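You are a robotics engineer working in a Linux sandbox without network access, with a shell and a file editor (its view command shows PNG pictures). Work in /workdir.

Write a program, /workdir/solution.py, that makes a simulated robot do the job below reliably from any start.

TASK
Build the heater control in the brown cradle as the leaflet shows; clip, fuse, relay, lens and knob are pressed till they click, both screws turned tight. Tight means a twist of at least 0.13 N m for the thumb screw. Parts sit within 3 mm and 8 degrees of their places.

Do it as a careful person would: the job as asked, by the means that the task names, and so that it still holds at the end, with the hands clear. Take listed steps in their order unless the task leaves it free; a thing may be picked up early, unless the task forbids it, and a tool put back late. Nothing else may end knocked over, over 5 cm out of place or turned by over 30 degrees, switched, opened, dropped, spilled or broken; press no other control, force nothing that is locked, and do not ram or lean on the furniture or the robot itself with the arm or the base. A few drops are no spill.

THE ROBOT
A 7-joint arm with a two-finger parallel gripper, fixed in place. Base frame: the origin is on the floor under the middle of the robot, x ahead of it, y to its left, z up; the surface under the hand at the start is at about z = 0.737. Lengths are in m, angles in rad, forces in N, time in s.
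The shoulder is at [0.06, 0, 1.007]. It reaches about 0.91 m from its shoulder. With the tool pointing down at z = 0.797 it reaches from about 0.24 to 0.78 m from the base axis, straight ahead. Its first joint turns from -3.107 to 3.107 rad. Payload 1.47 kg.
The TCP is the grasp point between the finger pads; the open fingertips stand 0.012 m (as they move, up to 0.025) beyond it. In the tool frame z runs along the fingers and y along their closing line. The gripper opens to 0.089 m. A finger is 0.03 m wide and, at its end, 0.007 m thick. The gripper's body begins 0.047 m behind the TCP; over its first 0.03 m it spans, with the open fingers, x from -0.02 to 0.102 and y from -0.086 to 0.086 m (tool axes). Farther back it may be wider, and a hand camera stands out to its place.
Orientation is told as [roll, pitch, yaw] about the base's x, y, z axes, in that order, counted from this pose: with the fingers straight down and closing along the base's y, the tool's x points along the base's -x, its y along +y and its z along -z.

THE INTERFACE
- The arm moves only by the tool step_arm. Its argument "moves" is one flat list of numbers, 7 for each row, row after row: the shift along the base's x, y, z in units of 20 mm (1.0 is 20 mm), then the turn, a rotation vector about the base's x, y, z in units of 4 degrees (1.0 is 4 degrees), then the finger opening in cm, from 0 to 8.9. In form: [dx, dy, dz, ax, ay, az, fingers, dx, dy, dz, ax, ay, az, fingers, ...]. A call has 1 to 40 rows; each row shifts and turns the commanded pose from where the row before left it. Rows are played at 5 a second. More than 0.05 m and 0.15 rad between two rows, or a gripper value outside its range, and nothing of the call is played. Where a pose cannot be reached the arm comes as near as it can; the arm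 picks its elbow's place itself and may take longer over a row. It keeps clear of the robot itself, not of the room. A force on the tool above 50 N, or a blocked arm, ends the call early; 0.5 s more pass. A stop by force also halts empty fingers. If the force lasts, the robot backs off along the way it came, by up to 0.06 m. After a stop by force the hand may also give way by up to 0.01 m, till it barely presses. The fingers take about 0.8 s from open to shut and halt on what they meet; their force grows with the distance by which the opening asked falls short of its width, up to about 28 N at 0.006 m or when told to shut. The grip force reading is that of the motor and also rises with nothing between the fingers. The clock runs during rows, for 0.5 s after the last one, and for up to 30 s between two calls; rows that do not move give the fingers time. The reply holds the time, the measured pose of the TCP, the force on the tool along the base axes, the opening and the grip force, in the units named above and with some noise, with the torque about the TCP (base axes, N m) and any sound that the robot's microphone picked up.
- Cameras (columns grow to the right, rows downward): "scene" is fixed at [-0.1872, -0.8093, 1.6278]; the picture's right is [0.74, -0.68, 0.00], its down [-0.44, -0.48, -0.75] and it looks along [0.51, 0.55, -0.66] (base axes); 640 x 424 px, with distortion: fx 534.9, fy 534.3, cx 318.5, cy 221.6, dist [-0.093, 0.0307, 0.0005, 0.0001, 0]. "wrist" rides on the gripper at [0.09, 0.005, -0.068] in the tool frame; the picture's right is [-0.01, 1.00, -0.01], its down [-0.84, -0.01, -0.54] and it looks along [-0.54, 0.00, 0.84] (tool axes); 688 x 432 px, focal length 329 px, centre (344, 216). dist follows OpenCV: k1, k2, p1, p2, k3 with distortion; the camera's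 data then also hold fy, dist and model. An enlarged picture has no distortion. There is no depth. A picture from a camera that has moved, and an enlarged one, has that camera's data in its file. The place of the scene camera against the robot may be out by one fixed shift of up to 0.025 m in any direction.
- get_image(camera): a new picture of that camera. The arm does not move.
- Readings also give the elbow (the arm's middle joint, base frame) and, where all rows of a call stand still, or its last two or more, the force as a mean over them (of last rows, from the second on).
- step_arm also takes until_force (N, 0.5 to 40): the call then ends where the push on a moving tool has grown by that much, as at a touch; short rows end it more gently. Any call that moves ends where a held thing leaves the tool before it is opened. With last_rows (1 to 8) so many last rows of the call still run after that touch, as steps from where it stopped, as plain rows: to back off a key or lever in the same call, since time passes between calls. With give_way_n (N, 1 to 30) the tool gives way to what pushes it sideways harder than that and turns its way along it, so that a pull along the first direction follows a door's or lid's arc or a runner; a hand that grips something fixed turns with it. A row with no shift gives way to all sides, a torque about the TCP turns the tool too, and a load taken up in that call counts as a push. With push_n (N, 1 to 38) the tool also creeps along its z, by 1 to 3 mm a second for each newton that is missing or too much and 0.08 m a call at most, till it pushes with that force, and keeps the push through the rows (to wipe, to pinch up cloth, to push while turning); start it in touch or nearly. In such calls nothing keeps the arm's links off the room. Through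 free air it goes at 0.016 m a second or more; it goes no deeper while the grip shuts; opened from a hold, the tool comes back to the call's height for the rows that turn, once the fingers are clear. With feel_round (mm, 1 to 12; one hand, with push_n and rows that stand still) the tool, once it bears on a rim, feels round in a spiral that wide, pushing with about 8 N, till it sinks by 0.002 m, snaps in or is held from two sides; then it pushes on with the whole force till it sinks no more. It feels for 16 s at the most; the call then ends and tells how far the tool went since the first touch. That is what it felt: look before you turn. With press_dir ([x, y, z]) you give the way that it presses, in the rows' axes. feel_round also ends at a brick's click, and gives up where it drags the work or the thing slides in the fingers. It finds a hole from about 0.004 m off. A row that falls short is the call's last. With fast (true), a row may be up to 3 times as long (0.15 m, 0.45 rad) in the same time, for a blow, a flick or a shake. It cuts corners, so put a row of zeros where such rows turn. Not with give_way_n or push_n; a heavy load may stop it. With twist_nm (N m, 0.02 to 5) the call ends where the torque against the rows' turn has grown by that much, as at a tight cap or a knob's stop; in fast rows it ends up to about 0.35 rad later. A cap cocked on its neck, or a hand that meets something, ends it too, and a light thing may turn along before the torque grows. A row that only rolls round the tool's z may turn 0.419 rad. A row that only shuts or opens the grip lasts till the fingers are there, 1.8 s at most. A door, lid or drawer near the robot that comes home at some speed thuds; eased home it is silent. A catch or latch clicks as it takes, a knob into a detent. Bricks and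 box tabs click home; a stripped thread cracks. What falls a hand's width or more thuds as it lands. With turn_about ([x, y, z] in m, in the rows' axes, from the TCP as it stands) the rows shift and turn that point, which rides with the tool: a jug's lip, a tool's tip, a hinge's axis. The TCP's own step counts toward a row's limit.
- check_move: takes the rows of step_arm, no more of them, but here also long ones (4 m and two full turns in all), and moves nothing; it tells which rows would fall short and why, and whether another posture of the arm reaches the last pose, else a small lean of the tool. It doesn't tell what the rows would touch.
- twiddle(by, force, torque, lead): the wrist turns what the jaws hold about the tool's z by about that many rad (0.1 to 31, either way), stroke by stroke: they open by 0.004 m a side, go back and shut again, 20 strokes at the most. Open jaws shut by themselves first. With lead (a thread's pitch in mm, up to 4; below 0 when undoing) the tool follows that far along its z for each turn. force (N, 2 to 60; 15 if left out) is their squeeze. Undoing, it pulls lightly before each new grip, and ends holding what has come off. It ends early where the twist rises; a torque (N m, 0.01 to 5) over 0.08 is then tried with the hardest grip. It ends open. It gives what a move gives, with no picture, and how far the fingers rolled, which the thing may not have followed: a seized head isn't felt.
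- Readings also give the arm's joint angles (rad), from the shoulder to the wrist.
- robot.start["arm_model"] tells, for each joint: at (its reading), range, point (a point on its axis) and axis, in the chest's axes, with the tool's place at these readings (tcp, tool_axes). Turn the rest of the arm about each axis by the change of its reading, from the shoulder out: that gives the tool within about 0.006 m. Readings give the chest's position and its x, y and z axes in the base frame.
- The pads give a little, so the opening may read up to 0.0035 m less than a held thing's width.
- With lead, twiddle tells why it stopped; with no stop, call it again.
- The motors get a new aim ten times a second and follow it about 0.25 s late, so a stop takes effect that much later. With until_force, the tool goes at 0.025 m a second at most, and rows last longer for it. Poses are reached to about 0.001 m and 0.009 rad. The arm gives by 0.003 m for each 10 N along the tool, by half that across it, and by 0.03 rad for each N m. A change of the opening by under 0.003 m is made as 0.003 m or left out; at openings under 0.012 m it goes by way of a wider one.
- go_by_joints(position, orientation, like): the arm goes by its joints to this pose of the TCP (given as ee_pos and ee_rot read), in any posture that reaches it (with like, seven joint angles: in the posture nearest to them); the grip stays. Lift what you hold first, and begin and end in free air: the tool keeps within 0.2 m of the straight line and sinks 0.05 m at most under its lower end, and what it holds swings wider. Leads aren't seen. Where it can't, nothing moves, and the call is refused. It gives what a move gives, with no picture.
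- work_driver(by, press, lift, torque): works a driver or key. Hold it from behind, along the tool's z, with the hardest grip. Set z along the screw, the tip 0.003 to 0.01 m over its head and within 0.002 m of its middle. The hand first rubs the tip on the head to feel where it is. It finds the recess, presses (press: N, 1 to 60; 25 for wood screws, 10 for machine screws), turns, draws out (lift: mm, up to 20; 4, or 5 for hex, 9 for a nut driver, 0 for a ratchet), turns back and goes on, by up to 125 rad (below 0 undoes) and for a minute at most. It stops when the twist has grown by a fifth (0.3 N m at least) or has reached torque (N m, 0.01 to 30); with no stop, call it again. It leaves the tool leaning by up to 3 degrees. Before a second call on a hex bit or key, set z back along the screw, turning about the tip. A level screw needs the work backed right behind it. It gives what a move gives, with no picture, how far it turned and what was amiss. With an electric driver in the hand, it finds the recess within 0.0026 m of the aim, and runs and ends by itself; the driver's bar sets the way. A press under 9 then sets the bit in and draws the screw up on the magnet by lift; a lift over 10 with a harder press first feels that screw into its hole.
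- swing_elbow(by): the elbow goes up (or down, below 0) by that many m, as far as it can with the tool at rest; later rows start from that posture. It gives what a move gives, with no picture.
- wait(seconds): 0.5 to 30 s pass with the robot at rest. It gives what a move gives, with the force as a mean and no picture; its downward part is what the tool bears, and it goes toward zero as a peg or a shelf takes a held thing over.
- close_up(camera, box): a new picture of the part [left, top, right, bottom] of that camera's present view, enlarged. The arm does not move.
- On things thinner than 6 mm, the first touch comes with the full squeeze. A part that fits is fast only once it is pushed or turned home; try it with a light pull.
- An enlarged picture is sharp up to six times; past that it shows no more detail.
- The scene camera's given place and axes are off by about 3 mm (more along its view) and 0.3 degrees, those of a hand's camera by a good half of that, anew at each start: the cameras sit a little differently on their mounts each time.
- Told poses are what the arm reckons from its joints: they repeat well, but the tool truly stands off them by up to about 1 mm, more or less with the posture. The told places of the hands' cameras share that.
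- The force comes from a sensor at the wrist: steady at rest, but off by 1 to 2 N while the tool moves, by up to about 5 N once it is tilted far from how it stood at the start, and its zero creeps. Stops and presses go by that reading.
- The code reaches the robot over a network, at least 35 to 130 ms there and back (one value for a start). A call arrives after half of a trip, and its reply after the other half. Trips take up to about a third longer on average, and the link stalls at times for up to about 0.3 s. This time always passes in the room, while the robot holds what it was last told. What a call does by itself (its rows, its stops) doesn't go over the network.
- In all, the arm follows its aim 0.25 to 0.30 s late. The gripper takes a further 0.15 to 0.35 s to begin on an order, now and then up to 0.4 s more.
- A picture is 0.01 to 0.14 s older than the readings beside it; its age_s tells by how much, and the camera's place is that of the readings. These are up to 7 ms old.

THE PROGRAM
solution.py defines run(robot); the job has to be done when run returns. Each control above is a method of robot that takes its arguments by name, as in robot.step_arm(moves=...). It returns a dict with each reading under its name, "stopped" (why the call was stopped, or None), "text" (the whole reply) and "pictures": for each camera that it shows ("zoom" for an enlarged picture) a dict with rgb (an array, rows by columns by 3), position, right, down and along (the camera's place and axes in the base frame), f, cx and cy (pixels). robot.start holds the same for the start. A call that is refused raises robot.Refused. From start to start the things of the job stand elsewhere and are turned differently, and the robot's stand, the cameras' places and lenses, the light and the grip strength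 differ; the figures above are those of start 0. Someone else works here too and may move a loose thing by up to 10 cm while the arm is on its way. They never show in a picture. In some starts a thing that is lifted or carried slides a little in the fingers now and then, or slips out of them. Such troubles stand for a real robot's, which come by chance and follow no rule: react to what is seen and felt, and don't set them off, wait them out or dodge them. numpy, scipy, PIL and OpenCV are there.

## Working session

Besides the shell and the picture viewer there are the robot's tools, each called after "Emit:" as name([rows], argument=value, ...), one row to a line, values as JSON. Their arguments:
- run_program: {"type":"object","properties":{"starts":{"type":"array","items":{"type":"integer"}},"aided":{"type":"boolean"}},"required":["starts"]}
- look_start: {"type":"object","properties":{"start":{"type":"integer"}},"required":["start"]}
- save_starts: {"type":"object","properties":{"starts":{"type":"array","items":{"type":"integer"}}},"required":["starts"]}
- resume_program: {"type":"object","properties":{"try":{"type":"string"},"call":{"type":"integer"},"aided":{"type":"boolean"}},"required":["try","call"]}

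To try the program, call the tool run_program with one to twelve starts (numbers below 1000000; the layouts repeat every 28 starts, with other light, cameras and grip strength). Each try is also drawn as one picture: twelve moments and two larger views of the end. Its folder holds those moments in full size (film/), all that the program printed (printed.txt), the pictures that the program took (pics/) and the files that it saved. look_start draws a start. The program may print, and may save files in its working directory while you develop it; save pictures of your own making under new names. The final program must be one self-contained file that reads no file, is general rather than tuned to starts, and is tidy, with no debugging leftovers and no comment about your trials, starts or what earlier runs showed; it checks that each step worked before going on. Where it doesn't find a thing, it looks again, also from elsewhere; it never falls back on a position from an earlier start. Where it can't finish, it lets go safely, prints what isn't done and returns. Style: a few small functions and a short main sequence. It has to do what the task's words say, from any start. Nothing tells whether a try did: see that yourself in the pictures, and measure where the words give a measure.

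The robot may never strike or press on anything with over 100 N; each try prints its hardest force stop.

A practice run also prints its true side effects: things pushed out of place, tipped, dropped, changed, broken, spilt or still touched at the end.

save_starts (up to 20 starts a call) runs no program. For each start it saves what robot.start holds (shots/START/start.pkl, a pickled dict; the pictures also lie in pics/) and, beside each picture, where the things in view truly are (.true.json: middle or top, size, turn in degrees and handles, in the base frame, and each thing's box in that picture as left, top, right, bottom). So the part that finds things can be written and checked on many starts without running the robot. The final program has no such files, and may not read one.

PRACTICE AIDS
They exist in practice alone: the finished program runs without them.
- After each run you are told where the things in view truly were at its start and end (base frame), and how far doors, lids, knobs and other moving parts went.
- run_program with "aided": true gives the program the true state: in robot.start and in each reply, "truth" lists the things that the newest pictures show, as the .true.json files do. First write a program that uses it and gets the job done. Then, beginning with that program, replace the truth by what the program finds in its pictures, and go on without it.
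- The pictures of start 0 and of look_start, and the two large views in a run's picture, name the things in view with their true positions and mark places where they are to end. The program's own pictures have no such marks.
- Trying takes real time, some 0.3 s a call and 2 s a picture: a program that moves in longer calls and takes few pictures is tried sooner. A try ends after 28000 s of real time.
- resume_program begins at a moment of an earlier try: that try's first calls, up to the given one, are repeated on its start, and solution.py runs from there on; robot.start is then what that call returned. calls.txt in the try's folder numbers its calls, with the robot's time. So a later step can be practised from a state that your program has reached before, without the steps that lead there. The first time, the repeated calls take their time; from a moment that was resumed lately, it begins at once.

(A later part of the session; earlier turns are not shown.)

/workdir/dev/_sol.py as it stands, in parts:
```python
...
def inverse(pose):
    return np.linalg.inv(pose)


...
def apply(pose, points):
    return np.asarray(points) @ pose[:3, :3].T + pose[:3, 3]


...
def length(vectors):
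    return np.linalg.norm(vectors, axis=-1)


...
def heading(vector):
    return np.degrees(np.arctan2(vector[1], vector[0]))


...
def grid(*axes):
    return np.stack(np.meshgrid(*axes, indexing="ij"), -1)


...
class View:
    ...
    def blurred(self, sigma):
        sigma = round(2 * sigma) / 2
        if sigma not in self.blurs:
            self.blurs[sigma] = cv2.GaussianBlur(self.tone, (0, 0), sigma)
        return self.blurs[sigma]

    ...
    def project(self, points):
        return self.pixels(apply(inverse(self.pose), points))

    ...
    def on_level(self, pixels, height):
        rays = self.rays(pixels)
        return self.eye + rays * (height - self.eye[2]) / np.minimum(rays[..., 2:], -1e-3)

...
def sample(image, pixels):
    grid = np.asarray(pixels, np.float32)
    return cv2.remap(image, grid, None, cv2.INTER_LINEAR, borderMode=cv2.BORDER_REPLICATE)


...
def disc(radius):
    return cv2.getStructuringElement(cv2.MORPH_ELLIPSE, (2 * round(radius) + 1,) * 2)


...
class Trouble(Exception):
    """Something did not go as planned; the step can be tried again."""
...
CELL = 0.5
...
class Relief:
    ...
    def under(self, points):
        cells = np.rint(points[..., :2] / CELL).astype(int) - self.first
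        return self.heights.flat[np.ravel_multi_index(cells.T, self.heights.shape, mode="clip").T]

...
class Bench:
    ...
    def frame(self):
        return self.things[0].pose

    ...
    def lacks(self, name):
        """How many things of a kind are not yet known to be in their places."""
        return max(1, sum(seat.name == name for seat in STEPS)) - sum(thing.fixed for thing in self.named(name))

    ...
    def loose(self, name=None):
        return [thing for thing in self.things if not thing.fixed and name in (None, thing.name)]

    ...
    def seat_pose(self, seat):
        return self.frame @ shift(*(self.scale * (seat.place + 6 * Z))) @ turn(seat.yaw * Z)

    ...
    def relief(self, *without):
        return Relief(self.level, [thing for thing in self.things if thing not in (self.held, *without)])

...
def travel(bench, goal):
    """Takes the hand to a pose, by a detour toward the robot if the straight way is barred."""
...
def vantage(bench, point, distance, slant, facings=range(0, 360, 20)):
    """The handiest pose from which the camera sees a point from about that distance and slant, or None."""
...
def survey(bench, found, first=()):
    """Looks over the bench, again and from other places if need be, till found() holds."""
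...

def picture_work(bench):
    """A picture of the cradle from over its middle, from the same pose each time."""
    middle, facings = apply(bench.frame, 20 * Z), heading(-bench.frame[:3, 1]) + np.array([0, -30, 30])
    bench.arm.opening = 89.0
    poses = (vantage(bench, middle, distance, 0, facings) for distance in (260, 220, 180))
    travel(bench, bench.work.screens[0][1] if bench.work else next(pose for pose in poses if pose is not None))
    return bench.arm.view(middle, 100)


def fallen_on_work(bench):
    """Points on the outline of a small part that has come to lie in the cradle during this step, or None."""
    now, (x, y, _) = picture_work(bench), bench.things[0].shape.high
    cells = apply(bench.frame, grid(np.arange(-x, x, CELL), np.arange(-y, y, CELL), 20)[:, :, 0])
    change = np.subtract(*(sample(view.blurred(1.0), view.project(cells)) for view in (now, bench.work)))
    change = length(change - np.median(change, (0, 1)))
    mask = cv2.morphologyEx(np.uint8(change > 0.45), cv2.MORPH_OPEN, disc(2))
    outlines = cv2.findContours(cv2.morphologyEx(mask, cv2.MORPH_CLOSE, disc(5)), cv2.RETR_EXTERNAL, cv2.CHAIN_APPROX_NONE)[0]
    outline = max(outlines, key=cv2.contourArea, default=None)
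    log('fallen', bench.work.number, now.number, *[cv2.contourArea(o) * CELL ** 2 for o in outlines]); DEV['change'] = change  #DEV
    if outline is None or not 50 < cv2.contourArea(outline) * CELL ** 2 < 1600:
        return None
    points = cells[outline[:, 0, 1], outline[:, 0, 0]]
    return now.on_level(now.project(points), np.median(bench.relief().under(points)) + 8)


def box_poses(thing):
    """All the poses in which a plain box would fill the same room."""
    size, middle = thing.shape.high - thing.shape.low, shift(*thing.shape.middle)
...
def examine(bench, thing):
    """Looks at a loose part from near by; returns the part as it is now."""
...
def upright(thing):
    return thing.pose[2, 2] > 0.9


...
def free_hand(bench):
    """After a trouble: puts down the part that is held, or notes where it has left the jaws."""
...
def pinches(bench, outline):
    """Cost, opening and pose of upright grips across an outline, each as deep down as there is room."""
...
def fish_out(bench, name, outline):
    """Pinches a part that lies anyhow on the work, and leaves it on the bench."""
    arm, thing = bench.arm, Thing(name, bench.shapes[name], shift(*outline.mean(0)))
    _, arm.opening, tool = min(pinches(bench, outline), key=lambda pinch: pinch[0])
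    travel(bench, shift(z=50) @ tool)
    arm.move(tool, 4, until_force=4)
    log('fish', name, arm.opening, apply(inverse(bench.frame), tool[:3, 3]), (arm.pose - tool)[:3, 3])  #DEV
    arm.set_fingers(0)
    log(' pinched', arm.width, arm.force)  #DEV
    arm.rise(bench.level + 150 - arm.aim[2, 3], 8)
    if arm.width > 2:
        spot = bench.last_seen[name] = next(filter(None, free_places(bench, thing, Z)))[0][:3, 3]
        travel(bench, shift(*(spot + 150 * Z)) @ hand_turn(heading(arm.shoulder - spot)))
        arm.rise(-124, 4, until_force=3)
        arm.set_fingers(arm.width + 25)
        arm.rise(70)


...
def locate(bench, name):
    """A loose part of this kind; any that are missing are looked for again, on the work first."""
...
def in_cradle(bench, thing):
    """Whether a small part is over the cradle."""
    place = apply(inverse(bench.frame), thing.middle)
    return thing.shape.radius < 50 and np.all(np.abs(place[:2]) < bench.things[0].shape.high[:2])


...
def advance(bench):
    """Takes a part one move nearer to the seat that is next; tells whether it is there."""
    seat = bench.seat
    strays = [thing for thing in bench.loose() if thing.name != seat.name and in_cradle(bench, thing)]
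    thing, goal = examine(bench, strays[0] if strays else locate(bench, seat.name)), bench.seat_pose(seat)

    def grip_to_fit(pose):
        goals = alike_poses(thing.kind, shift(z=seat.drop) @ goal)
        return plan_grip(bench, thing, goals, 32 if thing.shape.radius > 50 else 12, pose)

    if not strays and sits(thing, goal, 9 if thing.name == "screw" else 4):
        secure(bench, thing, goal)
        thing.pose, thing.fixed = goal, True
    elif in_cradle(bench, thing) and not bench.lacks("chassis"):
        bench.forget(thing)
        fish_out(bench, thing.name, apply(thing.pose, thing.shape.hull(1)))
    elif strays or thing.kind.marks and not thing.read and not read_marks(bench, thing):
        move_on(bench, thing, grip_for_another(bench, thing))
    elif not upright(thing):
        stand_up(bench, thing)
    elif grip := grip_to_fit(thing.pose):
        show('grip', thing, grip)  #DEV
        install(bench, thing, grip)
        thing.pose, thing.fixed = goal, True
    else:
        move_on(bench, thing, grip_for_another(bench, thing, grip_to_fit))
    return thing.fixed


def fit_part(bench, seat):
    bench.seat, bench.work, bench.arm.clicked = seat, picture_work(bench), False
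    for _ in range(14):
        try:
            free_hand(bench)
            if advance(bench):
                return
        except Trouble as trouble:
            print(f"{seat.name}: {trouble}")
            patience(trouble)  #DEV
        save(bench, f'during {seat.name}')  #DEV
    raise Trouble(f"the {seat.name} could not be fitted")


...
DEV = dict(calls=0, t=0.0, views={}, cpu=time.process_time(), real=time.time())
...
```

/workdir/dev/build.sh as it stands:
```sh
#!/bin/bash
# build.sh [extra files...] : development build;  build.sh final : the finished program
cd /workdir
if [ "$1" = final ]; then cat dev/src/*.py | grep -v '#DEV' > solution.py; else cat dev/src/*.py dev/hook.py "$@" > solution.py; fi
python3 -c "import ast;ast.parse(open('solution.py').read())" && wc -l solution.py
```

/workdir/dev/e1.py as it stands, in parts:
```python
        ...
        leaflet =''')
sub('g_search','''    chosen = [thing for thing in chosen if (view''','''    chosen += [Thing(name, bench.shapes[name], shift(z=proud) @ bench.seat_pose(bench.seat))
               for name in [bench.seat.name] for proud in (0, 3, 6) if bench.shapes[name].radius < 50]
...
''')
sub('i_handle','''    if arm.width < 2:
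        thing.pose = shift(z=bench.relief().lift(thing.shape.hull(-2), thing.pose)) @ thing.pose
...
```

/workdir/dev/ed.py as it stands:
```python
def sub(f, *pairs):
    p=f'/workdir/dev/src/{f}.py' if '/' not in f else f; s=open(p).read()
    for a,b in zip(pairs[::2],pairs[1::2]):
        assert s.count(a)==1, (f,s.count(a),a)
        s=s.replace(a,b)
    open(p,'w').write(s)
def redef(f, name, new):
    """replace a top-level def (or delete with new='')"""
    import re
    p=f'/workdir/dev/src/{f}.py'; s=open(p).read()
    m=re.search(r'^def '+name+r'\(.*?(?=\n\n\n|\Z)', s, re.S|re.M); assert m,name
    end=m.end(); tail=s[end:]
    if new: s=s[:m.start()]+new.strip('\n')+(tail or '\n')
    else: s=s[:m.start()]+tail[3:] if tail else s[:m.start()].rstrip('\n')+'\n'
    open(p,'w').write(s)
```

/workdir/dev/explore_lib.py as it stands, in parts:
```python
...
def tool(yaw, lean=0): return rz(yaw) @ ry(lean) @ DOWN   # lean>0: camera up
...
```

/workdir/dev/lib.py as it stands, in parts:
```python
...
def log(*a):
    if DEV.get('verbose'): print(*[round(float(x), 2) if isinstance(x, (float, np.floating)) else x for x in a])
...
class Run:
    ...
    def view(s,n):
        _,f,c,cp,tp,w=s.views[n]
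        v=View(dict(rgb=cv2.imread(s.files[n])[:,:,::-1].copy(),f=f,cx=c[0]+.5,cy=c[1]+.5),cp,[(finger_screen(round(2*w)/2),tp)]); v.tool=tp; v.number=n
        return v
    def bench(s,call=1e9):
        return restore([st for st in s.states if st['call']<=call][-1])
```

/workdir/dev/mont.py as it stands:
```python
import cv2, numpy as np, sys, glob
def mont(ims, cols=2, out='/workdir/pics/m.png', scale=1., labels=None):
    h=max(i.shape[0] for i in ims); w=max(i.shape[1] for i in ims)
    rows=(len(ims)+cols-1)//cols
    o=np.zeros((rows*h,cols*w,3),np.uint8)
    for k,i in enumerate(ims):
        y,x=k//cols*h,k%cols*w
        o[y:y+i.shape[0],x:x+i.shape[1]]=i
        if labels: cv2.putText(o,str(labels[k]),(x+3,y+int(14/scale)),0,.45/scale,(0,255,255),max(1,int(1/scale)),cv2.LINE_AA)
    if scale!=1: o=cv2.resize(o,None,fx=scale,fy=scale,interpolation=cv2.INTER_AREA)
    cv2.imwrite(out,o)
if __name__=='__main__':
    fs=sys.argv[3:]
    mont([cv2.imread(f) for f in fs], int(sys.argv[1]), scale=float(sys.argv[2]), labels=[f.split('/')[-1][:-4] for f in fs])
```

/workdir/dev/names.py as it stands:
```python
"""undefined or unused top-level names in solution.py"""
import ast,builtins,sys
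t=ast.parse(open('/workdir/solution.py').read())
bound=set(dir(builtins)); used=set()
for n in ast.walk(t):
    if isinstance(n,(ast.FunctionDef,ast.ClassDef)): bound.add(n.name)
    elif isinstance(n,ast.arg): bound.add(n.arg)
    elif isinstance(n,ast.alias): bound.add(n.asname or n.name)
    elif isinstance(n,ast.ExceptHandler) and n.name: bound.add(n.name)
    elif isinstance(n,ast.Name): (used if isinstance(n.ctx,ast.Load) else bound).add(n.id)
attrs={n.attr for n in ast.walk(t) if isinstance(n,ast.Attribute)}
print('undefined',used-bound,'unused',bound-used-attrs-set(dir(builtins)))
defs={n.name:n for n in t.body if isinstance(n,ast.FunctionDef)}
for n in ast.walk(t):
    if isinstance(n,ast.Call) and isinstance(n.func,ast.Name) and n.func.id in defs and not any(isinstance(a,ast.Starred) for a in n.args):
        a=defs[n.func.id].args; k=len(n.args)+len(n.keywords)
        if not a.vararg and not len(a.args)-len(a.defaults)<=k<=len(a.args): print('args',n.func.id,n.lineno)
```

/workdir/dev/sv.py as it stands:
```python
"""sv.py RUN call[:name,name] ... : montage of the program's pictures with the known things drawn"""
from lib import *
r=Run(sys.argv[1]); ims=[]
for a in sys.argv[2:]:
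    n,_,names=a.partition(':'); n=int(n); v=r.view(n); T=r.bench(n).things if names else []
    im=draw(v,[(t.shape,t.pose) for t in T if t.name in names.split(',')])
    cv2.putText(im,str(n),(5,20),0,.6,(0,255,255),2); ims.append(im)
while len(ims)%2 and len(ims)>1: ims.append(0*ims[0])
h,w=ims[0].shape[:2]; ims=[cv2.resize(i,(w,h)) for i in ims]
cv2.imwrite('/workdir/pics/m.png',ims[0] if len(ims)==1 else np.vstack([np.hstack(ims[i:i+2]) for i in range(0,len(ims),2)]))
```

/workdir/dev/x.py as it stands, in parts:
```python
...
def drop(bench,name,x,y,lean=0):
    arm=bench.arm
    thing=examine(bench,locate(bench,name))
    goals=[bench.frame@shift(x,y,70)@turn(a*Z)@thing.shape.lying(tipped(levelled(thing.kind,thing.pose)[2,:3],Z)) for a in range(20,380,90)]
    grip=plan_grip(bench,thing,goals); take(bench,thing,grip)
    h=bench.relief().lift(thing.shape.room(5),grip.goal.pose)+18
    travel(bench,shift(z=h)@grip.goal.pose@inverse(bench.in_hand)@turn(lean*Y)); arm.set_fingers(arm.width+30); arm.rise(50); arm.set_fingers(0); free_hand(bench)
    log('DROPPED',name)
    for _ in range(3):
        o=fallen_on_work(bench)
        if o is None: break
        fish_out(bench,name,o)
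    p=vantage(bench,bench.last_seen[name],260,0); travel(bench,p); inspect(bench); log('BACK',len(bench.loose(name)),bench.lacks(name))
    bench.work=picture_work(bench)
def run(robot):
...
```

View /workdir/pics/m.png

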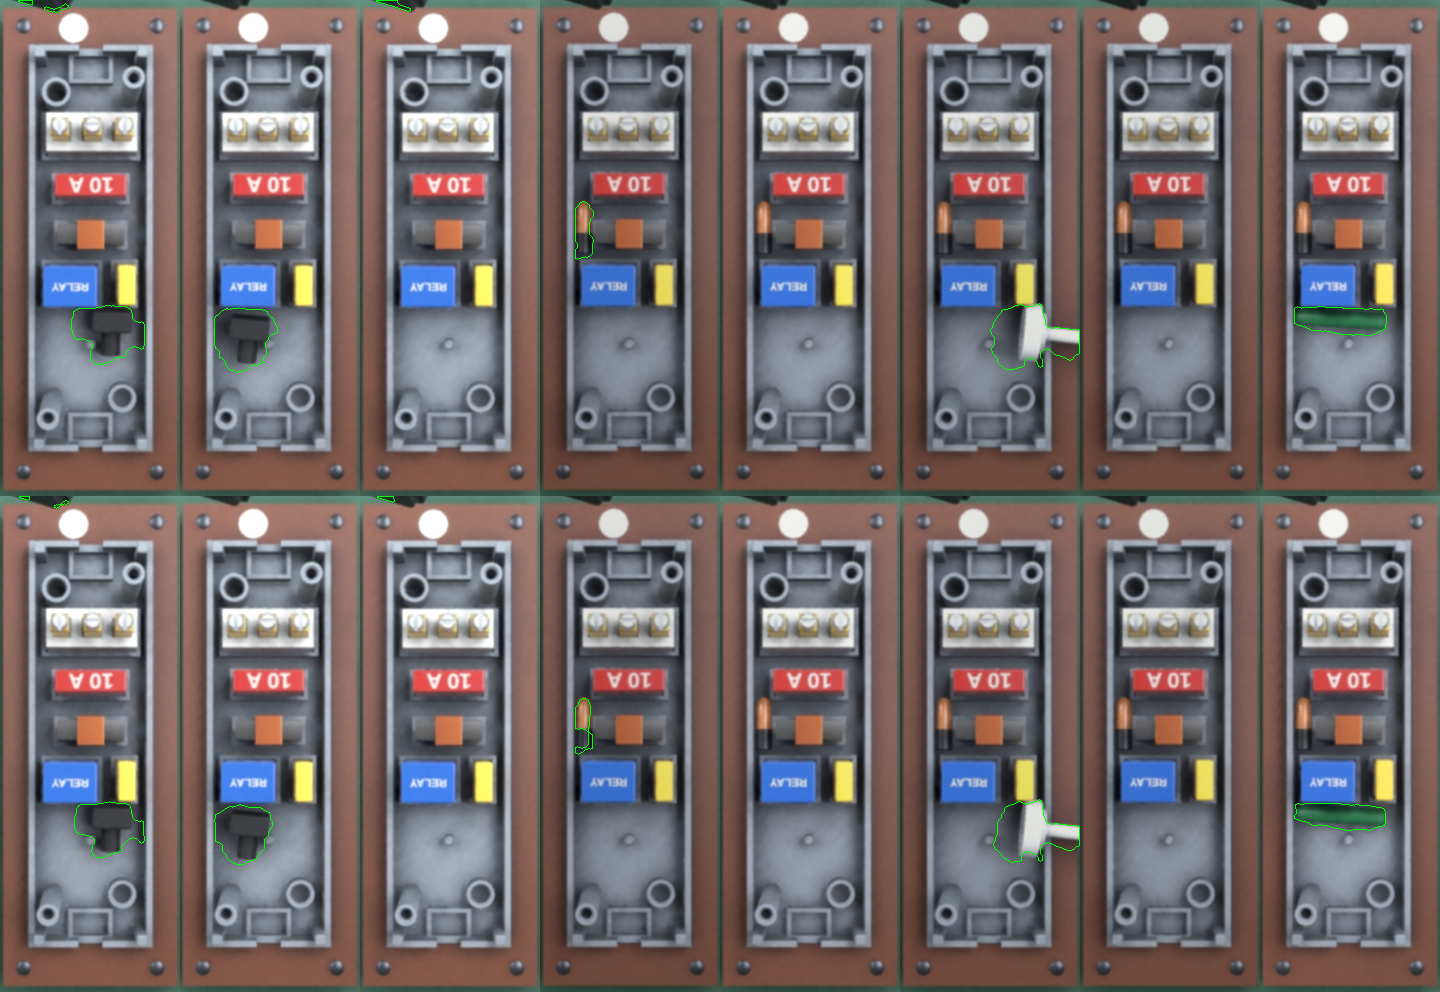

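```bash
cd /workdir/dev && cat > e.py <<'E'
from ed import *
redef('g_search','picture_work','''
def picture_work(bench):
    """A picture of the cradle from over its middle, from the same pose each time in a step."""
    middle, facings = apply(bench.frame, 20 * Z), heading(-bench.frame[:3, 1]) + np.array([0, -30, 30, -60, 60])
    bench.arm.opening = 89.0
    poses = (vantage(bench, middle, distance, 0, facings[:count]) for count in (3, 5) for distance in (260, 220, 180))
    for pose in [bench.work.screens[0][1]] if bench.work else poses:
        if pose is not None:
            travel(bench, pose)
            return bench.arm.view(middle, 100)
    raise Trouble("the camera does not get over the cradle")
''')
redef('g_search','fallen_on_work','''
def fallen_on_work(bench):
    """Points on the outline of a small part that has come to lie in the cradle during this step, or None."""
    view, (x, y, _) = picture_work(bench), bench.things[0].shape.high
    cells = apply(bench.frame, grid(np.arange(8 - x, x - 8, CELL), np.arange(-y, y, CELL), 20)[:, :, 0])
    now, before = (sample(each.blurred(1.0), each.project(cells)) for each in (view, bench.work))
    now -= np.median(now - before, (0, 1))
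    change = length(now - np.clip(now, cv2.erode(before, disc(2)), cv2.dilate(before, disc(2))))
    change = cv2.morphologyEx(change, cv2.MORPH_OPEN, disc(2))
    mask = cv2.morphologyEx(np.uint8(change > np.clip(0.55 * change.max(), 0.3, 0.9)), cv2.MORPH_CLOSE, disc(5))
    outlines = cv2.findContours(mask, cv2.RETR_EXTERNAL, cv2.CHAIN_APPROX_NONE)[0]
    outline = max(outlines, key=cv2.contourArea, default=None)
    log('fallen', bench.work.number, view.number, change.max(), *[cv2.contourArea(o) * CELL ** 2 for o in outlines]); DEV['change'] = now, outlines  #DEV
    if outline is None or not 30 < cv2.contourArea(outline) * CELL ** 2 < 1600:
        return None
    points = cells[outline[:, 0, 1], outline[:, 0, 0]]
    return view.on_level(view.project(points), np.median(bench.relief().under(points)) + 8)
''')
redef('j_main','locate','''
def search(bench, name):
    """Looks for the missing parts of a kind: on the work, where they were last, and then everywhere."""
    def all_known():
        return len(bench.loose(name)) >= bench.lacks(name)

    for _ in range(5):
        outline = None if all_known() or bench.lacks("chassis") else fallen_on_work(bench)
        if outline is None:
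            break
        fish_out(bench, name, outline)
    survey(bench, all_known, [bench.last_seen.pop(name)] if name in bench.last_seen else [])


def next_part(bench):
    """The part to handle next: one that is in the way in the cradle, or else the handiest one for the seat."""
    name = bench.seat.name
    for missed in dict.fromkeys([name, *bench.last_seen]):
        search(bench, missed)
    if not bench.loose(name):
        raise Failure(f"no {name} is to be seen")
    strays = [thing for thing in bench.loose() if thing.name != name and in_cradle(bench, thing)]
    return min(strays or bench.loose(name),
               key=lambda thing: length(thing.middle - bench.arm.aim[:3, 3]) - 500 * upright(thing))
''')
sub('j_main','''    seat = bench.seat
    strays = [thing for thing in bench.loose() if thing.name != seat.name and in_cradle(bench, thing)]
    thing, goal = examine(bench, strays[0] if strays else locate(bench, seat.name)), bench.seat_pose(seat)
''','''    seat, thing = bench.seat, examine(bench, next_part(bench))
    goal, stray = bench.seat_pose(seat), thing.name != seat.name
''','if not strays and sits','if not stray and sits','elif strays or thing','elif stray or thing',
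'''    bench.seat, bench.work, bench.arm.clicked = seat, picture_work(bench), False
''','''    bench.seat, bench.work, bench.arm.clicked = seat, None, False
''','''            free_hand(bench)
            if advance''','''            free_hand(bench)
            bench.work = bench.work or picture_work(bench)
            if advance''',
'raise Trouble(f"the {seat.name} could not be fitted")','raise Failure(f"the {seat.name} could not be fitted")',
'''    except Trouble as trouble:
        print(f"Stopped, as {trouble}.''','''    except (Trouble, Failure) as reason:
        print(f"Stopped, as {reason}.''')
sub('d_arm','''

DOWN = ''','''

class Failure(Exception):
    """The job cannot be finished."""


DOWN = ''')
sub('i_handle','''    _, arm.opening, tool = min(pinches(bench, outline), key=lambda pinch: pinch[0])
''','''    options = list(pinches(bench, outline))
    if not options:
        raise Trouble(f"the {name} cannot be reached")
    _, arm.opening, tool = min(options, key=lambda pinch: pinch[0])
''')
E
python3 e.py && echo PATIENCE=10 > x.py && ./build.sh dev/x.py && python3 names.py && cat > t_change.py <<'E'
from lib import *
r=Run('035_start9'); b=r.bench(362); ims=[]; DEV['verbose']=1
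for a,n in((362,377),(362,383),(362,393),(404,420),(445,461),(468,483),(468,493),(523,643)):
    b.work=r.view(a); _sol.picture_work=lambda b:r.view(n); fallen_on_work(b); now,o=DEV['change']
    im=np.ascontiguousarray(np.uint8(np.clip(np.exp(now)-25,0,255))[...,::-1]); cv2.drawContours(im,o,-1,(0,255,0),1); ims.append(im)
cv2.imwrite('/workdir/pics/m.png',np.hstack(ims))
E
python3 t_change.py
```

```text
2142 solution.py
undefined set() unused {'_', '__init__', 'pose_key', 'os', 'sys', 'run'}Traceback (most recent call last):
  File "/workdir/dev/t_change.py", line 4, in <module>
    b.work=r.view(a); _sol.picture_work=lambda b:r.view(n); fallen_on_work(b); now,o=DEV['change']
                      ^^^^
NameError: name '_sol' is not defined
```

```bash
cd /workdir/dev && sed -i '1a import _sol' t_change.py && python3 t_change.py
```

```text
fallen 362 377 1.85 307.88
fallen 362 383 1.7 402.75
fallen 362 393 0.22
fallen 404 420 0.93 3.5 68.25
fallen 445 461 0.01
fallen 468 483 1.81 345.88
fallen 468 493 0.01
fallen 523 643 1.18 321.75
```

View /workdir/pics/m.png

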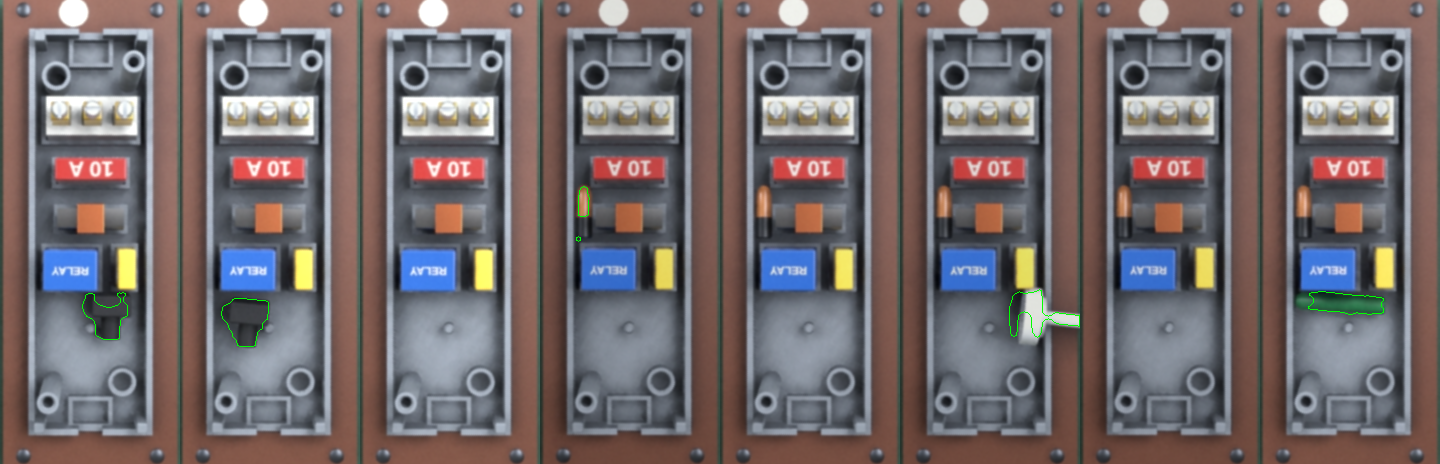

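Emit:
run_program(starts=[8,11,12,13])

```text
start 8: the program ran to its end; ended at 564 s after 279 calls; force stops 0; side effects: hc term2 on the floor; picture: runs/036_start8/film.png
truly, at the start (base frame, m): grey chassis middle [0.099, 0.713, 0.752], turned 63.0 degrees; ceramic terminal block middle [-0.059, 0.487, 0.741], turned -178.0 degrees; brass terminal middle [0.257, 0.359, 0.745], turned -9.0 degrees; brass terminal middle [0.595, 0.38, 0.745], turned 108.0 degrees; brass terminal middle [0.526, 0.079, 0.745], turned 38.0 degrees; bimetal cut-out middle [0.127, 0.426, 0.744], turned -165.0 degrees; yellow capacitor middle [-0.003, 0.633, 0.744], turned -87.0 degrees; cord grommet middle [0.047, 0.558, 0.744], turned -26.0 degrees; cord grommet middle [0.365, 0.5, 0.744], turned 62.0 degrees; neon lamp middle [0.497, 0.255, 0.747], turned -137.0 degrees; white cam spindle middle [-0.147, 0.651, 0.76], turned 3.0 degrees; green reset plunger middle [0.44, 0.229, 0.762], turned -38.0 degrees; cream cover middle [0.458, 0.377, 0.748], turned 38.0 degrees; copper saddle clip middle [-0.091, 0.689, 0.741], turned -60.0 degrees; red fuse carrier middle [-0.126, 0.592, 0.74], turned -126.0 degrees; blue relay middle [0.197, 0.584, 0.744], turned -34.0 degrees
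truly, at the end (base frame, m): grey chassis middle [0.279, 0.428, 0.758], turned -38.0 degrees; ceramic terminal block middle [0.24, 0.459, 0.751], turned 142.0 degrees; brass terminal middle [0.24, 0.459, 0.76], turned -128.0 degrees; bimetal cut-out middle [0.127, 0.426, 0.744], turned -165.0 degrees; yellow capacitor middle [-0.003, 0.633, 0.744], turned -87.0 degrees; cord grommet middle [0.047, 0.558, 0.744], turned -26.0 degrees; cord grommet middle [0.365, 0.5, 0.744], turned 62.0 degrees; white cam spindle middle [-0.147, 0.651, 0.76], turned 3.0 degrees; green reset plunger middle [0.44, 0.229, 0.762], turned -38.0 degrees; cream cover middle [0.458, 0.377, 0.748], turned 38.0 degrees; copper saddle clip middle [-0.091, 0.689, 0.741], turned -60.0 degrees; red fuse carrier middle [-0.126, 0.592, 0.74], turned -126.0 degrees; blue relay middle [0.197, 0.584, 0.744], turned -34.0 degrees; thumb screw middle [0.229, 0.295, 0.744], turned -81.0 degrees; thumb screw middle [0.186, 0.368, 0.744], turned 30.0 degrees; dial knob middle [0.408, 0.448, 0.744], turned -78.0 degrees
terminal: the arm stopped on its way (stopped in row 13: the held thing left the tool; the commanded pose is now the measured one)
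terminal: the terminal is not where it was
<run_path>.Failure: no terminal is to be seen

start 11: the program ran to its end; ended at 1477 s after 745 calls; force stops 0; side effects: none; picture: runs/036_start11/film.png
truly, at the start (base frame, m): grey chassis middle [0.176, 0.54, 0.766], turned -78.0 degrees; ceramic terminal block middle [0.099, 0.324, 0.754], turned 25.0 degrees; brass terminal middle [0.646, 0.075, 0.758], turned -88.0 degrees; brass terminal middle [0.574, 0.162, 0.758], turned 138.0 degrees; brass terminal middle [0.319, 0.145, 0.752], turned -8.0 degrees; bimetal cut-out middle [0.37, 0.545, 0.757], turned 68.0 degrees; yellow capacitor middle [0.077, 0.382, 0.757], turned 130.0 degrees; cord grommet middle [0.255, 0.4, 0.757], turned 144.0 degrees; cord grommet middle [0.376, 0.46, 0.757], turned 5.0 degrees; neon lamp middle [0.738, 0.207, 0.76], turned 159.0 degrees; white cam spindle middle [0.192, 0.335, 0.773], turned -43.0 degrees; green reset plunger middle [0.541, 0.1, 0.776], turned -41.0 degrees; cream cover middle [0.683, 0.147, 0.761], turned -33.0 degrees; copper saddle clip middle [0.345, 0.133, 0.754], turned 14.0 degrees; red fuse carrier middle [0.253, 0.218, 0.753], turned -144.0 degrees; blue relay middle [0.287, 0.272, 0.757], turned 108.0 degrees
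truly, at the end (base frame, m): grey chassis middle [0.391, 0.304, 0.771], turned -41.0 degrees; green reset plunger middle [0.328, 0.338, 0.778], turned 16.0 degrees; cream cover middle [0.391, 0.305, 0.779], turned -41.0 degrees; thumb screw middle [0.432, 0.246, 0.794], turned 4.0 degrees; thumb screw middle [0.349, 0.363, 0.794], turned 2.0 degrees; amber lens middle [0.452, 0.271, 0.797], turned -141.0 degrees; dial knob middle [0.425, 0.276, 0.805], turned -42.0 degrees; heater control leaflet middle [0.525, 0.604, 0.889], turned -45.0 degrees
ALL DONE

start 12: the program ran to its end; ended at 75 s after 39 calls; force stops 0; side effects: none; picture: runs/036_start12/film.png
truly, at the start (base frame, m): grey chassis middle [0.31, 0.658, 0.756], turned -20.0 degrees; ceramic terminal block middle [0.173, 0.494, 0.745], turned -118.0 degrees; brass terminal middle [0.69, -0.043, 0.749], turned -133.0 degrees; brass terminal middle [0.512, 0.184, 0.749], turned 53.0 degrees; brass terminal middle [0.516, 0.08, 0.749], turned -179.0 degrees; bimetal cut-out middle [0.24, 0.398, 0.748], turned -23.0 degrees; yellow capacitor middle [0.547, 0.409, 0.748], turned 133.0 degrees; cord grommet middle [0.278, 0.382, 0.748], turned -48.0 degrees; cord grommet middle [0.579, 0.461, 0.748], turned -105.0 degrees; neon lamp middle [0.751, 0.323, 0.751], turned -156.0 degrees; white cam spindle middle [0.282, 0.466, 0.764], turned -6.0 degrees; green reset plunger middle [0.654, 0.102, 0.766], turned -49.0 degrees; cream cover middle [0.858, 0.085, 0.752], turned -172.0 degrees; copper saddle clip middle [0.425, 0.249, 0.745], turned 129.0 degrees; red fuse carrier middle [0.385, 0.48, 0.744], turned -64.0 degrees; blue relay middle [0.399, 0.405, 0.748],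 turned 175.0 degrees
truly, at the end (base frame, m): grey chassis middle [0.31, 0.658, 0.756], turned -20.0 degrees; ceramic terminal block middle [0.173, 0.494, 0.745], turned -118.0 degrees; brass terminal middle [0.69, -0.043, 0.749], turned -133.0 degrees; brass terminal middle [0.512, 0.184, 0.749], turned 53.0 degrees; brass terminal middle [0.516, 0.08, 0.749], turned -179.0 degrees; bimetal cut-out middle [0.24, 0.398, 0.748], turned -23.0 degrees; yellow capacitor middle [0.547, 0.409, 0.748], turned 133.0 degrees; cord grommet middle [0.278, 0.382, 0.748], turned -48.0 degrees; cord grommet middle [0.579, 0.461, 0.748], turned -105.0 degrees; neon lamp middle [0.751, 0.323, 0.751], turned -156.0 degrees; white cam spindle middle [0.282, 0.466, 0.764], turned -6.0 degrees; green reset plunger middle [0.654, 0.102, 0.766], turned -49.0 degrees; cream cover middle [0.858, 0.085, 0.752], turned -172.0 degrees; copper saddle clip middle [0.425, 0.249, 0.745], turned 129.0 degrees; red fuse carrier middle [0.385, 0.48, 0.744], turned -64.0 degrees; blue relay middle [0.399, 0.405, 0.748], turned 175.0 degrees
<run_path>.Trouble: the leaflet is not to be seen

start 13: the program ran to its end; ended at 1596 s after 846 calls; force stops 0; side effects: none; picture: runs/036_start13/film.png
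truly, at the start (base frame, m): grey chassis middle [0.395, 0.705, 0.76], turned 87.0 degrees; ceramic terminal block middle [0.446, 0.491, 0.747], turned 144.0 degrees; brass terminal middle [0.275, 0.3, 0.752], turned 94.0 degrees; brass terminal middle [0.605, 0.149, 0.752], turned -175.0 degrees; brass terminal middle [0.518, 0.361, 0.764], turned 118.0 degrees; bimetal cut-out middle [0.136, 0.583, 0.75], turned 24.0 degrees; yellow capacitor middle [0.385, 0.497, 0.751], turned -75.0 degrees; cord grommet middle [0.202, 0.56, 0.75], turned -101.0 degrees; cord grommet middle [0.588, 0.441, 0.75], turned 135.0 degrees; neon lamp middle [0.449, 0.27, 0.754], turned 33.0 degrees; white cam spindle middle [0.264, 0.59, 0.769], turned 169.0 degrees; green reset plunger middle [0.584, 0.123, 0.771], turned -51.0 degrees; cream cover middle [0.67, 0.281, 0.755], turned -54.0 degrees; copper saddle clip middle [0.353, 0.35, 0.747], turned -117.0 degrees; red fuse carrier middle [0.314, 0.496, 0.746], turned -173.0 degrees; blue relay middle [0.309, 0.422, 0.75], turned 73.0 degrees
truly, at the end (base frame, m): grey chassis middle [0.472, 0.349, 0.766], turned -51.0 degrees; cord grommet middle [0.534, 0.273, 0.761], turned -51.0 degrees; cream cover middle [0.472, 0.348, 0.775], turned -51.0 degrees; thumb screw middle [0.438, 0.42, 0.792], turned 71.0 degrees; thumb screw middle [0.506, 0.277, 0.792], turned 31.0 degrees; amber lens middle [0.532, 0.299, 0.794], turned 49.0 degrees; dial knob middle [0.503, 0.31, 0.803], turned -50.0 degrees
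block: the block has slipped
fuse: the fuse has moved
fuse: the fuse is not where it was
spindle: the spindle is not where it was
ALL DONE
```

```bash
cd /workdir/dev && ./sm '036*'; ./lg 036_start8 100 | head -40; cat tx; ./tx 036_start12 30 40 400; python3 -c "
from lib import *
print(sorted(Run('036_start12').views))"
```

```text
036_start8 t564 c143 r452 rack 57 [0.78, 0.53] [291.36 -86.18 -0.02] [-0.01 -0.01 0.05]|chas (-0.0)|bloc (0.5)|term (-0.0)|term (-0.0) seat[-0.2, 1.6, 0.0, 0.1]|term <168 arm stopped on its way (stopped in r> D p D <207 terminal is not where it was>
036_start11 t1474 c84 r1286 rack 54 [0.32, 0.3] [287.62 -82.57 -0.02] [ 0.01 -0. -0.03] rack 66 [0.78, 0.51] [278.64 -82.82 -0.06] [ 0.01 -0.01 -0.04]|chas (-0.1)|bloc (0.4)|term (-0.8)|term (-0.8)|term p p (0.5)|cut- (0.6)|clip p (0.7) P14(-0.2)|capa (0.3)|rela p (1.0) P22(0.4)|fuse p (1.2) P13(0.3)|grom (2.9) P20(0.1)|grom (1.5) P14(0.4)|plun x3(-0.7)|spin (0.1)|lamp (-0.1)|cove (0.5)|scre r (5.0)|scre r (5.1)|lens (0.6) P22(0.5)|knob (0.8) P24(0.4) seat[1.0, -0.1, 0.1, 2.1]
036_start12 t75 c2 r46 !!<run_path>.Trouble: the leaflet is not to be seen
036_start13 t1592 c100 r1270 rack 58 [0.77, 0.5] [251.64 -74.58 -0.04] [-0. -0. 0.01]|chas p (-0.3)|bloc <151 block has slipped> x2r P3(-0.3)|term (-0.7)|term (0.2)|term p (-0.2)|cut- (-0.3)|clip p (1.3) P28(-0.5)|capa (0.0)|rela p p (1.1) P28(-0.2)|fuse <441 fuse has moved> <443 fuse is not where it was> p (1.3) P13(-0.3)|grom (2.5) P11(-0.8)|grom (2.7) P26(-0.5)|plun x2(-0.1)|spin <585 spindle is not where it was> (-0.1)|lamp (-0.0)|cove (0.2)|scre r (5.0) seat[-1.8, -0.2, 0.1, 0.3]|scre p r (5.0)|lens (0.5) P16(0.1)|knob (1.1) P32(-0.5) seat[-0.2, -0.6, 0.1, 0.1]
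100 hold block 100 .92 [-.37 .42 .] [. -.23 .04] 38.9
103 hold block 103 .9 [-. .41 .52] [-.01 -.12 .05] 38.9
104 host chassis 104 .88 [.02 .22 -.03] [.03 -.03 -.26]
105 settle [.39 -.65 -.3] [-.14 -.14 .01]
106 settle [.39 -.65 .1] [-.14 -.14 .01]
107 settle [-.01 .45 -.] [-.14 -.14 .01]
108 settle [.09 .05 .4] [-.14 -.14 .01]
109 down 0 [.31 -.03 .51] [-1.2 -2.6 6.3]
112 there block 112 .93 .98
112 seat block [.2 .02 .05] .53
116 grip terminal merit .39 w 7.4 mid [-6. . 23.1] | f/l [-189. -.] lift .0 gap 8 tw 70 | f/l [-218. -.] lift 5.7 gap 8 tw 105
118 take terminal 118 .88 foot -.0 [. -. 1.] [.03 .07 -.]
121 shut 7.2 7.41 [.67 .13 .29] [.2 .2 .]
122 hold terminal 122 .79 [-.31 -.19 .] [-. -.04 -.] 7.2
125 hold terminal 125 .72 [-. .58 .1] [. -.74 .02] 7.2
126 host chassis 126 .91 [.4 .11 -.03] [.03 -.03 -.12]
126 host block 126 .84 [.5 .41 -.03] [.03 -.02 .07]
127 settle [-.45 .02 -.19] [-.2 -.06 .02]
128 settle [-.35 .22 .11] [-.2 -.06 .02]
129 settle [.75 -.08 .01] [-.2 -.06 .02]
130 settle [.65 -.08 -.39] [-.2 -.06 .02]
131 down 0 [.4 .41 -.] [-.3 .9 2.1]
134 there terminal 134 .83 .96
134 seat terminal [-.65 -1.06 .02] 1.72
138 grip terminal merit .39 w 7.4 mid [9. . 23.1] | f/l [-252. -.] lift .0 gap 8 tw 108 | f/l [-128. .] lift 5.7 gap 8 tw 17
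140 take terminal 140 .85 foot -.0 [. -. 1.] [-.38 -.15 -.]
143 shut 7.2 7.41 [-.38 -.2 .19] [.1 .2 .3]
144 hold terminal 144 .82 [-.24 .09 .] [. -.04 .] 7.2
147 hold terminal 147 .72 [-. .19 .23] [. -.41 .] 7.2
148 host chassis 148 .89 [.29 -.52 -.1] [.04 -.06 .12]
148 host block 148 .81 [.56 -1.05 -.1] [.05 -.06 .11]
149 settle [-.02 .65 .39] [.01 -.2 -.07]
150 settle [-.32 .55 .09] [.01 -.2 -.07]
151 settle [.68 -.65 .29] [.01 -.2 -.07]
152 settle [.38 .35 -.11] [.01 -.09 -.07]
153 down 0 [-.2 .92 -.01] [-.3 -.8 3.3]
156 there terminal 156 .81 .98
156 seat terminal [-.18 1.65 .02] .11
160 grip terminal merit .35 w 7.4 mid [9. . 23.1] | f/l [-231. -.] lift .0 gap 8 tw 62 | f/l [-128. -.] lift 5.7 gap 8 tw 17
162 take terminal 162 .89 foot -.0 [. -. 1.] [-.13 .08 -.]
#!/bin/bash
awk -v a=$2 -v b=$3 '/^=== /{n=$2; if(n>=a&&n<=b) printf "\n"} n>=a&&n<=b && !/chest|joints allow|^elbow|wrist_torque/ {printf "%s ", $0}' /workdir/runs/$1/text.txt | sed -E 's/ee_//g; s/joint angles/q/; s/ft_force/F/; s/grip_width/w/; s/finger_force/ff/; s/, / /g; s/step_arm//; s/; the commanded pose now.*//' | cut -c1-${4:-330}; echo

=== 30 close_up {'camera': 'wrist' 'box': [135.4628816028831 114.27598093136812 497.2804133190636 341.4637334043187]} 0   1.90 times; it has an f cx and cy of its own 
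=== 31  {} 7   time: 49.1 pos: [0.4907 0.3757 1.1091] rot: [0.0 -0.002 1.767] F: [0.1 -0.4 -0.5] w: 0.0204 ff: 0.0 q: [0.846 0.384 -0.187 1.136 0.072 1.625 2.053] 
=== 32  {} 16   time: 52.6 pos: [0.5109 0.3094 1.1085] rot: [-0.002 0.549 1.583] F: [0.4 -0.5 0.5] w: 0.0204 ff: 0.1 q: [0.885 0.841 -0.305 0.447 -0.264 2.196 2.077] out of reach approached as far as the arm can: row 13 (row 13: the arm is stretched; short by 0.011 m and 0.07 rad) 
=== 33 get_image {'camera': 'wrist'} 0   taken 
=== 34  {} 40   time: 61.5 pos: [0.4387 0.2608 1.1083] rot: [-0.002 0.0 -0.419] F: [-0.2 -0.4 0.5] w: 0.0204 ff: 0.1 q: [0.859 -0.054 -0.244 1.695 -0.014 1.501 -2.108] 
=== 35  {} 10   time: 63.5 pos: [0.4984 0.302 1.1082] rot: [0.002 0.459 -0.159] F: [-0.6 0.3 0.8] w: 0.0204 ff: 0.0 q: [0.569 0.752 -0.339 0.553 0.536 2.234 -2.457] out of reach approached as far as the arm can: row 6 (row 6: the arm is stretched; short by 0.005 m and 0.035 rad) 
=== 36 get_image {'camera': 'wrist'} 0   taken 
=== 37  {} 40   time: 72.3 pos: [0.5291 0.3219 1.1088] rot: [-0.002 -0.002 1.74] F: [-0.2 0.1 0.0] w: 0.0204 ff: 0.1 q: [1.272 0.559 -1.086 1.136 0.494 1.702 1.731] 
=== 38  {} 16   time: 75.2 pos: [0.5344 0.3275 1.1088] rot: [0.003 0.152 0.719] F: [-0.3 -0.1 0.2] w: 0.0204 ff: 0.1 q: [0.892 0.852 -1.049 0.517 0.735 2.114 2.808] out of reach approached as far as the arm can: row 10 (row 10: the arm is stretched; short by 0.0 m and 0.087 rad) 
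=== 39 get_image {'camera': 'wrist'} 0   taken 

[4, 6, 8, 10, 12, 14, 16, 18, 20, 22, 24, 26, 28, 30, 33, 36, 39]
```

View /workdir/runs/036_start8/film.png

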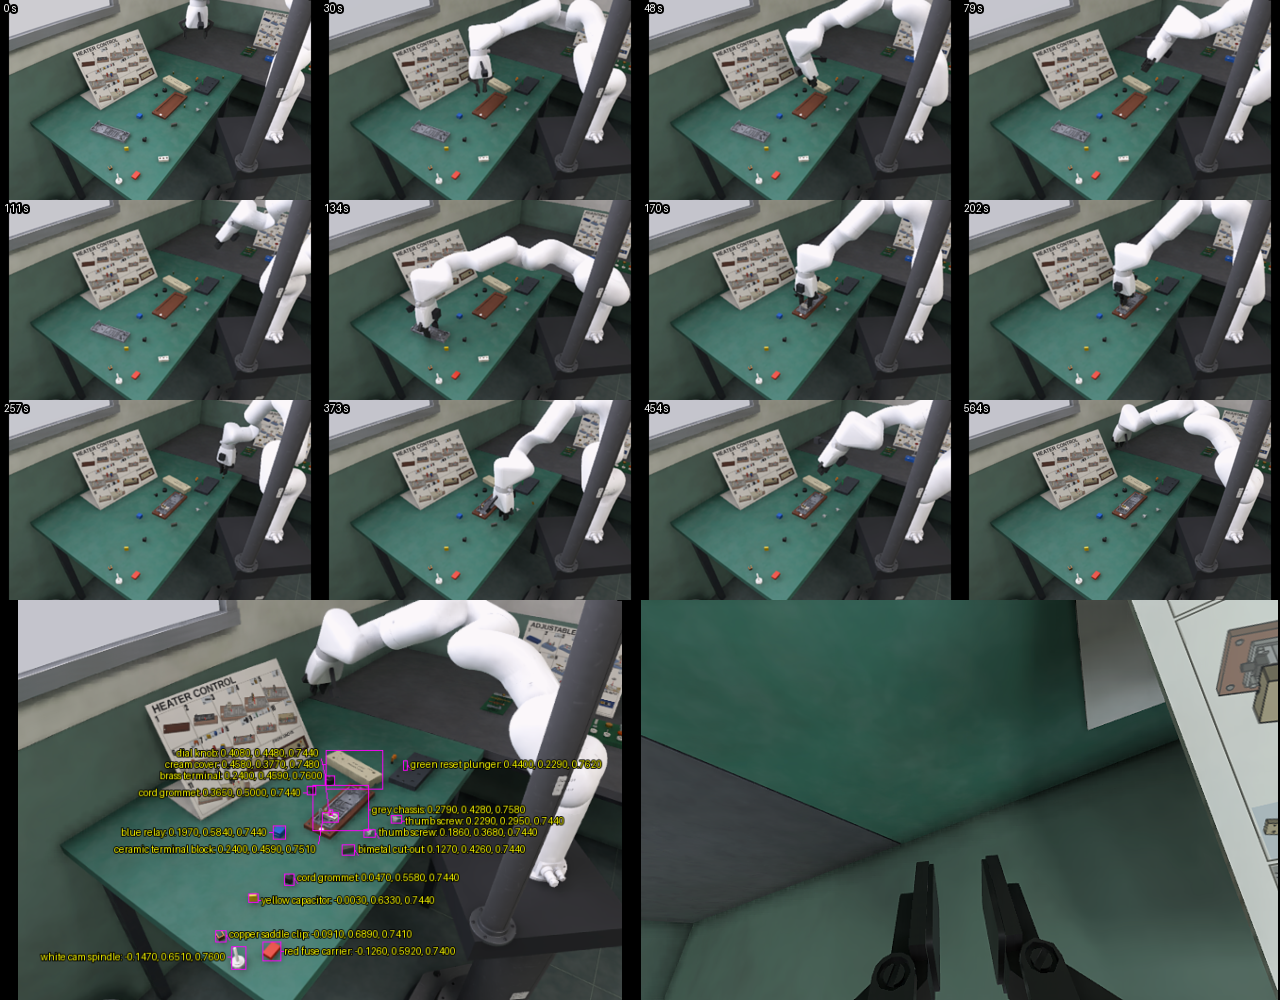

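```bash
cd /workdir/dev && ./lg 036_start8 160 'SAVE|settle' | head -48; ./tx 036_start8 166 168 400; python3 sv.py 036_start8 166 170 $(python3 -c "
from lib import *
print(*[n for n in sorted(Run('036_start8').views) if 170<n<208][:4])"); python3 -c "
from lib import *
r=Run('036_start8'); print([n for n in sorted(r.views) if 160<n<215]); b=r.bench(168); print(apply(inverse(b.frame),b.arm.pose[:3,3]), apply(inverse(b.frame),r.view(166).tool[:3,3]))"
```

```text
160 identify 160 100 terminal [-. . 1.] -0 [.85 .8 .96 .96] terminal [-. . 1.] -0 [.82 .8 .95 .93]
160 grip terminal merit .35 w 7.4 mid [9. . 23.1] | f/l [-231. -.] lift .0 gap 8 tw 62 | f/l [-128. -.] lift 5.7 gap 8 tw 17
162 take terminal 162 .89 foot -.0 [. -. 1.] [-.13 .08 -.]
165 shut 7.2 7.41 [.32 .15 -.32] [.2 .4 .2]
166 hold terminal 166 .9 [-.04 -.08 .] [.01 -.04 -.01] 7.2
168 TROUBLE the arm stopped on its way (stopped in row 13: the held thing left the tool; the commanded pose is now the measured one)
170 fallen 158 170 .03
173 identify 173 199 terminal [1. . .] 4 [.89 .87 .96 .98] terminal [1. -. .] 4 [.6 .47 .81 .95]
175 identify 175 174 terminal [1. -. -.] 4 [.83 .79 .93 .96] terminal [1. -. .] 4 [.79 .78 .94 .92]
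175 aside terminal NONE
179 drag terminal 0 130 25 90 [1.51 -.18 -.07] [-1.2 -.7 5.6]
180 dragged [-85.59 -81.68 -.07] [-.9 -.3 4.4]
183 identify 183 175 terminal [1. . .] 4 [.84 .72 .95 .99] terminal [1. . .] 4 [.84 .71 .95 .99]
183 aside terminal NONE
185 identify 185 294 screw [1. -. .] 8 [.8 .88 .96 1.] screw [. -. -1.] 24 [.52 .43 .76 .95]
187 take screw 187 .85 foot .0 [1. -. .] [-.04 .01 .]
190 shut 16.3 16.68 [-.18 .28 -.89] [-.1 .2 .3]
191 hold screw 191 .67 [-.01 .2 .] [-. .07 -.02] 16.3
195 put [.15 -. -.02] [-.1 . .4]
199 identify 199 188 terminal [1. . .] 4 [.89 .88 .95 .99] terminal [1. -. -.] 4 [.56 .49 .81 .88]
199 aside terminal NONE
202 drag terminal 0 130 25 90 [.85 .26 -.27] [-1.8 -.2 6.3]
203 HEARD : thud, thud, thud
203 dragged [-94.85 -88.14 -2.37] [.4 .6 .5]
207 there terminal 207 .03 .27
207 TROUBLE the terminal is not where it was
209 fallen 158 209 .06
217 identify 217 149 clip [. . 1.] 20 [.3 .46 .63 .51]
217 identify 217 74
217 identify 217 71 terminal [1. -. .] 24 [.26 .43 .59 .46]
220 identify 220 243 terminal [-. . 1.] 14 [.24 .46 .35 .64]
220 identify 220 147 terminal [-. -. 1.] 21 [.3 .4 .55 .6]
220 identify 220 68
239 identify 239 19
258 identify 258 180
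258 identify 258 73
258 identify 258 102
261 identify 261 61
261 identify 261 52
261 identify 261 39 terminal [-. -. 1.] 21 [.06 .39 .25 .24]
269 identify 269 57
272 identify 272 259 screw [1. -. .] 26 [.38 .38 .58 .9]
272 identify 272 94
272 identify 272 131 clip [1. -. .] 24 [.38 .53 .66 .68]
279 Traceback (most recent call last):

=== 166 close_up {'camera': 'wrist' 'box': [274.1754488514773 248.30360458159865 409.87765431082596 333.5119661490967]} 0   5.07 times; it has an f cx and cy of its own 
=== 167  {} 4   time: 262.7 pos: [0.5203 0.0865 0.7906] rot: [0.0 -0.002 2.237] F: [-0.1 0.4 -0.2] w: 0.0072 ff: 27.9 q: [0.188 0.284 -0.003 2.246 0.003 0.613 1.087] 
=== 168  {} 18   time: 265.8 pos: [0.3065 0.3438 0.8073] rot: [0.005 0.005 -2.726] F: [0.1 -0.1 0.1] w: 0.0 ff: 22.9 q: [0.536 0.134 0.41 2.412 -0.105 0.607 0.614] stopped in row 13: the held thing left the tool; the commanded pose is now the measured one 

[162, 166, 170, 172, 173, 175, 183, 185, 187, 191, 199, 207, 209, 212, 214]
[ 73.09 -49.81  72.01] [ 399.97 -120.73   32.51]
```

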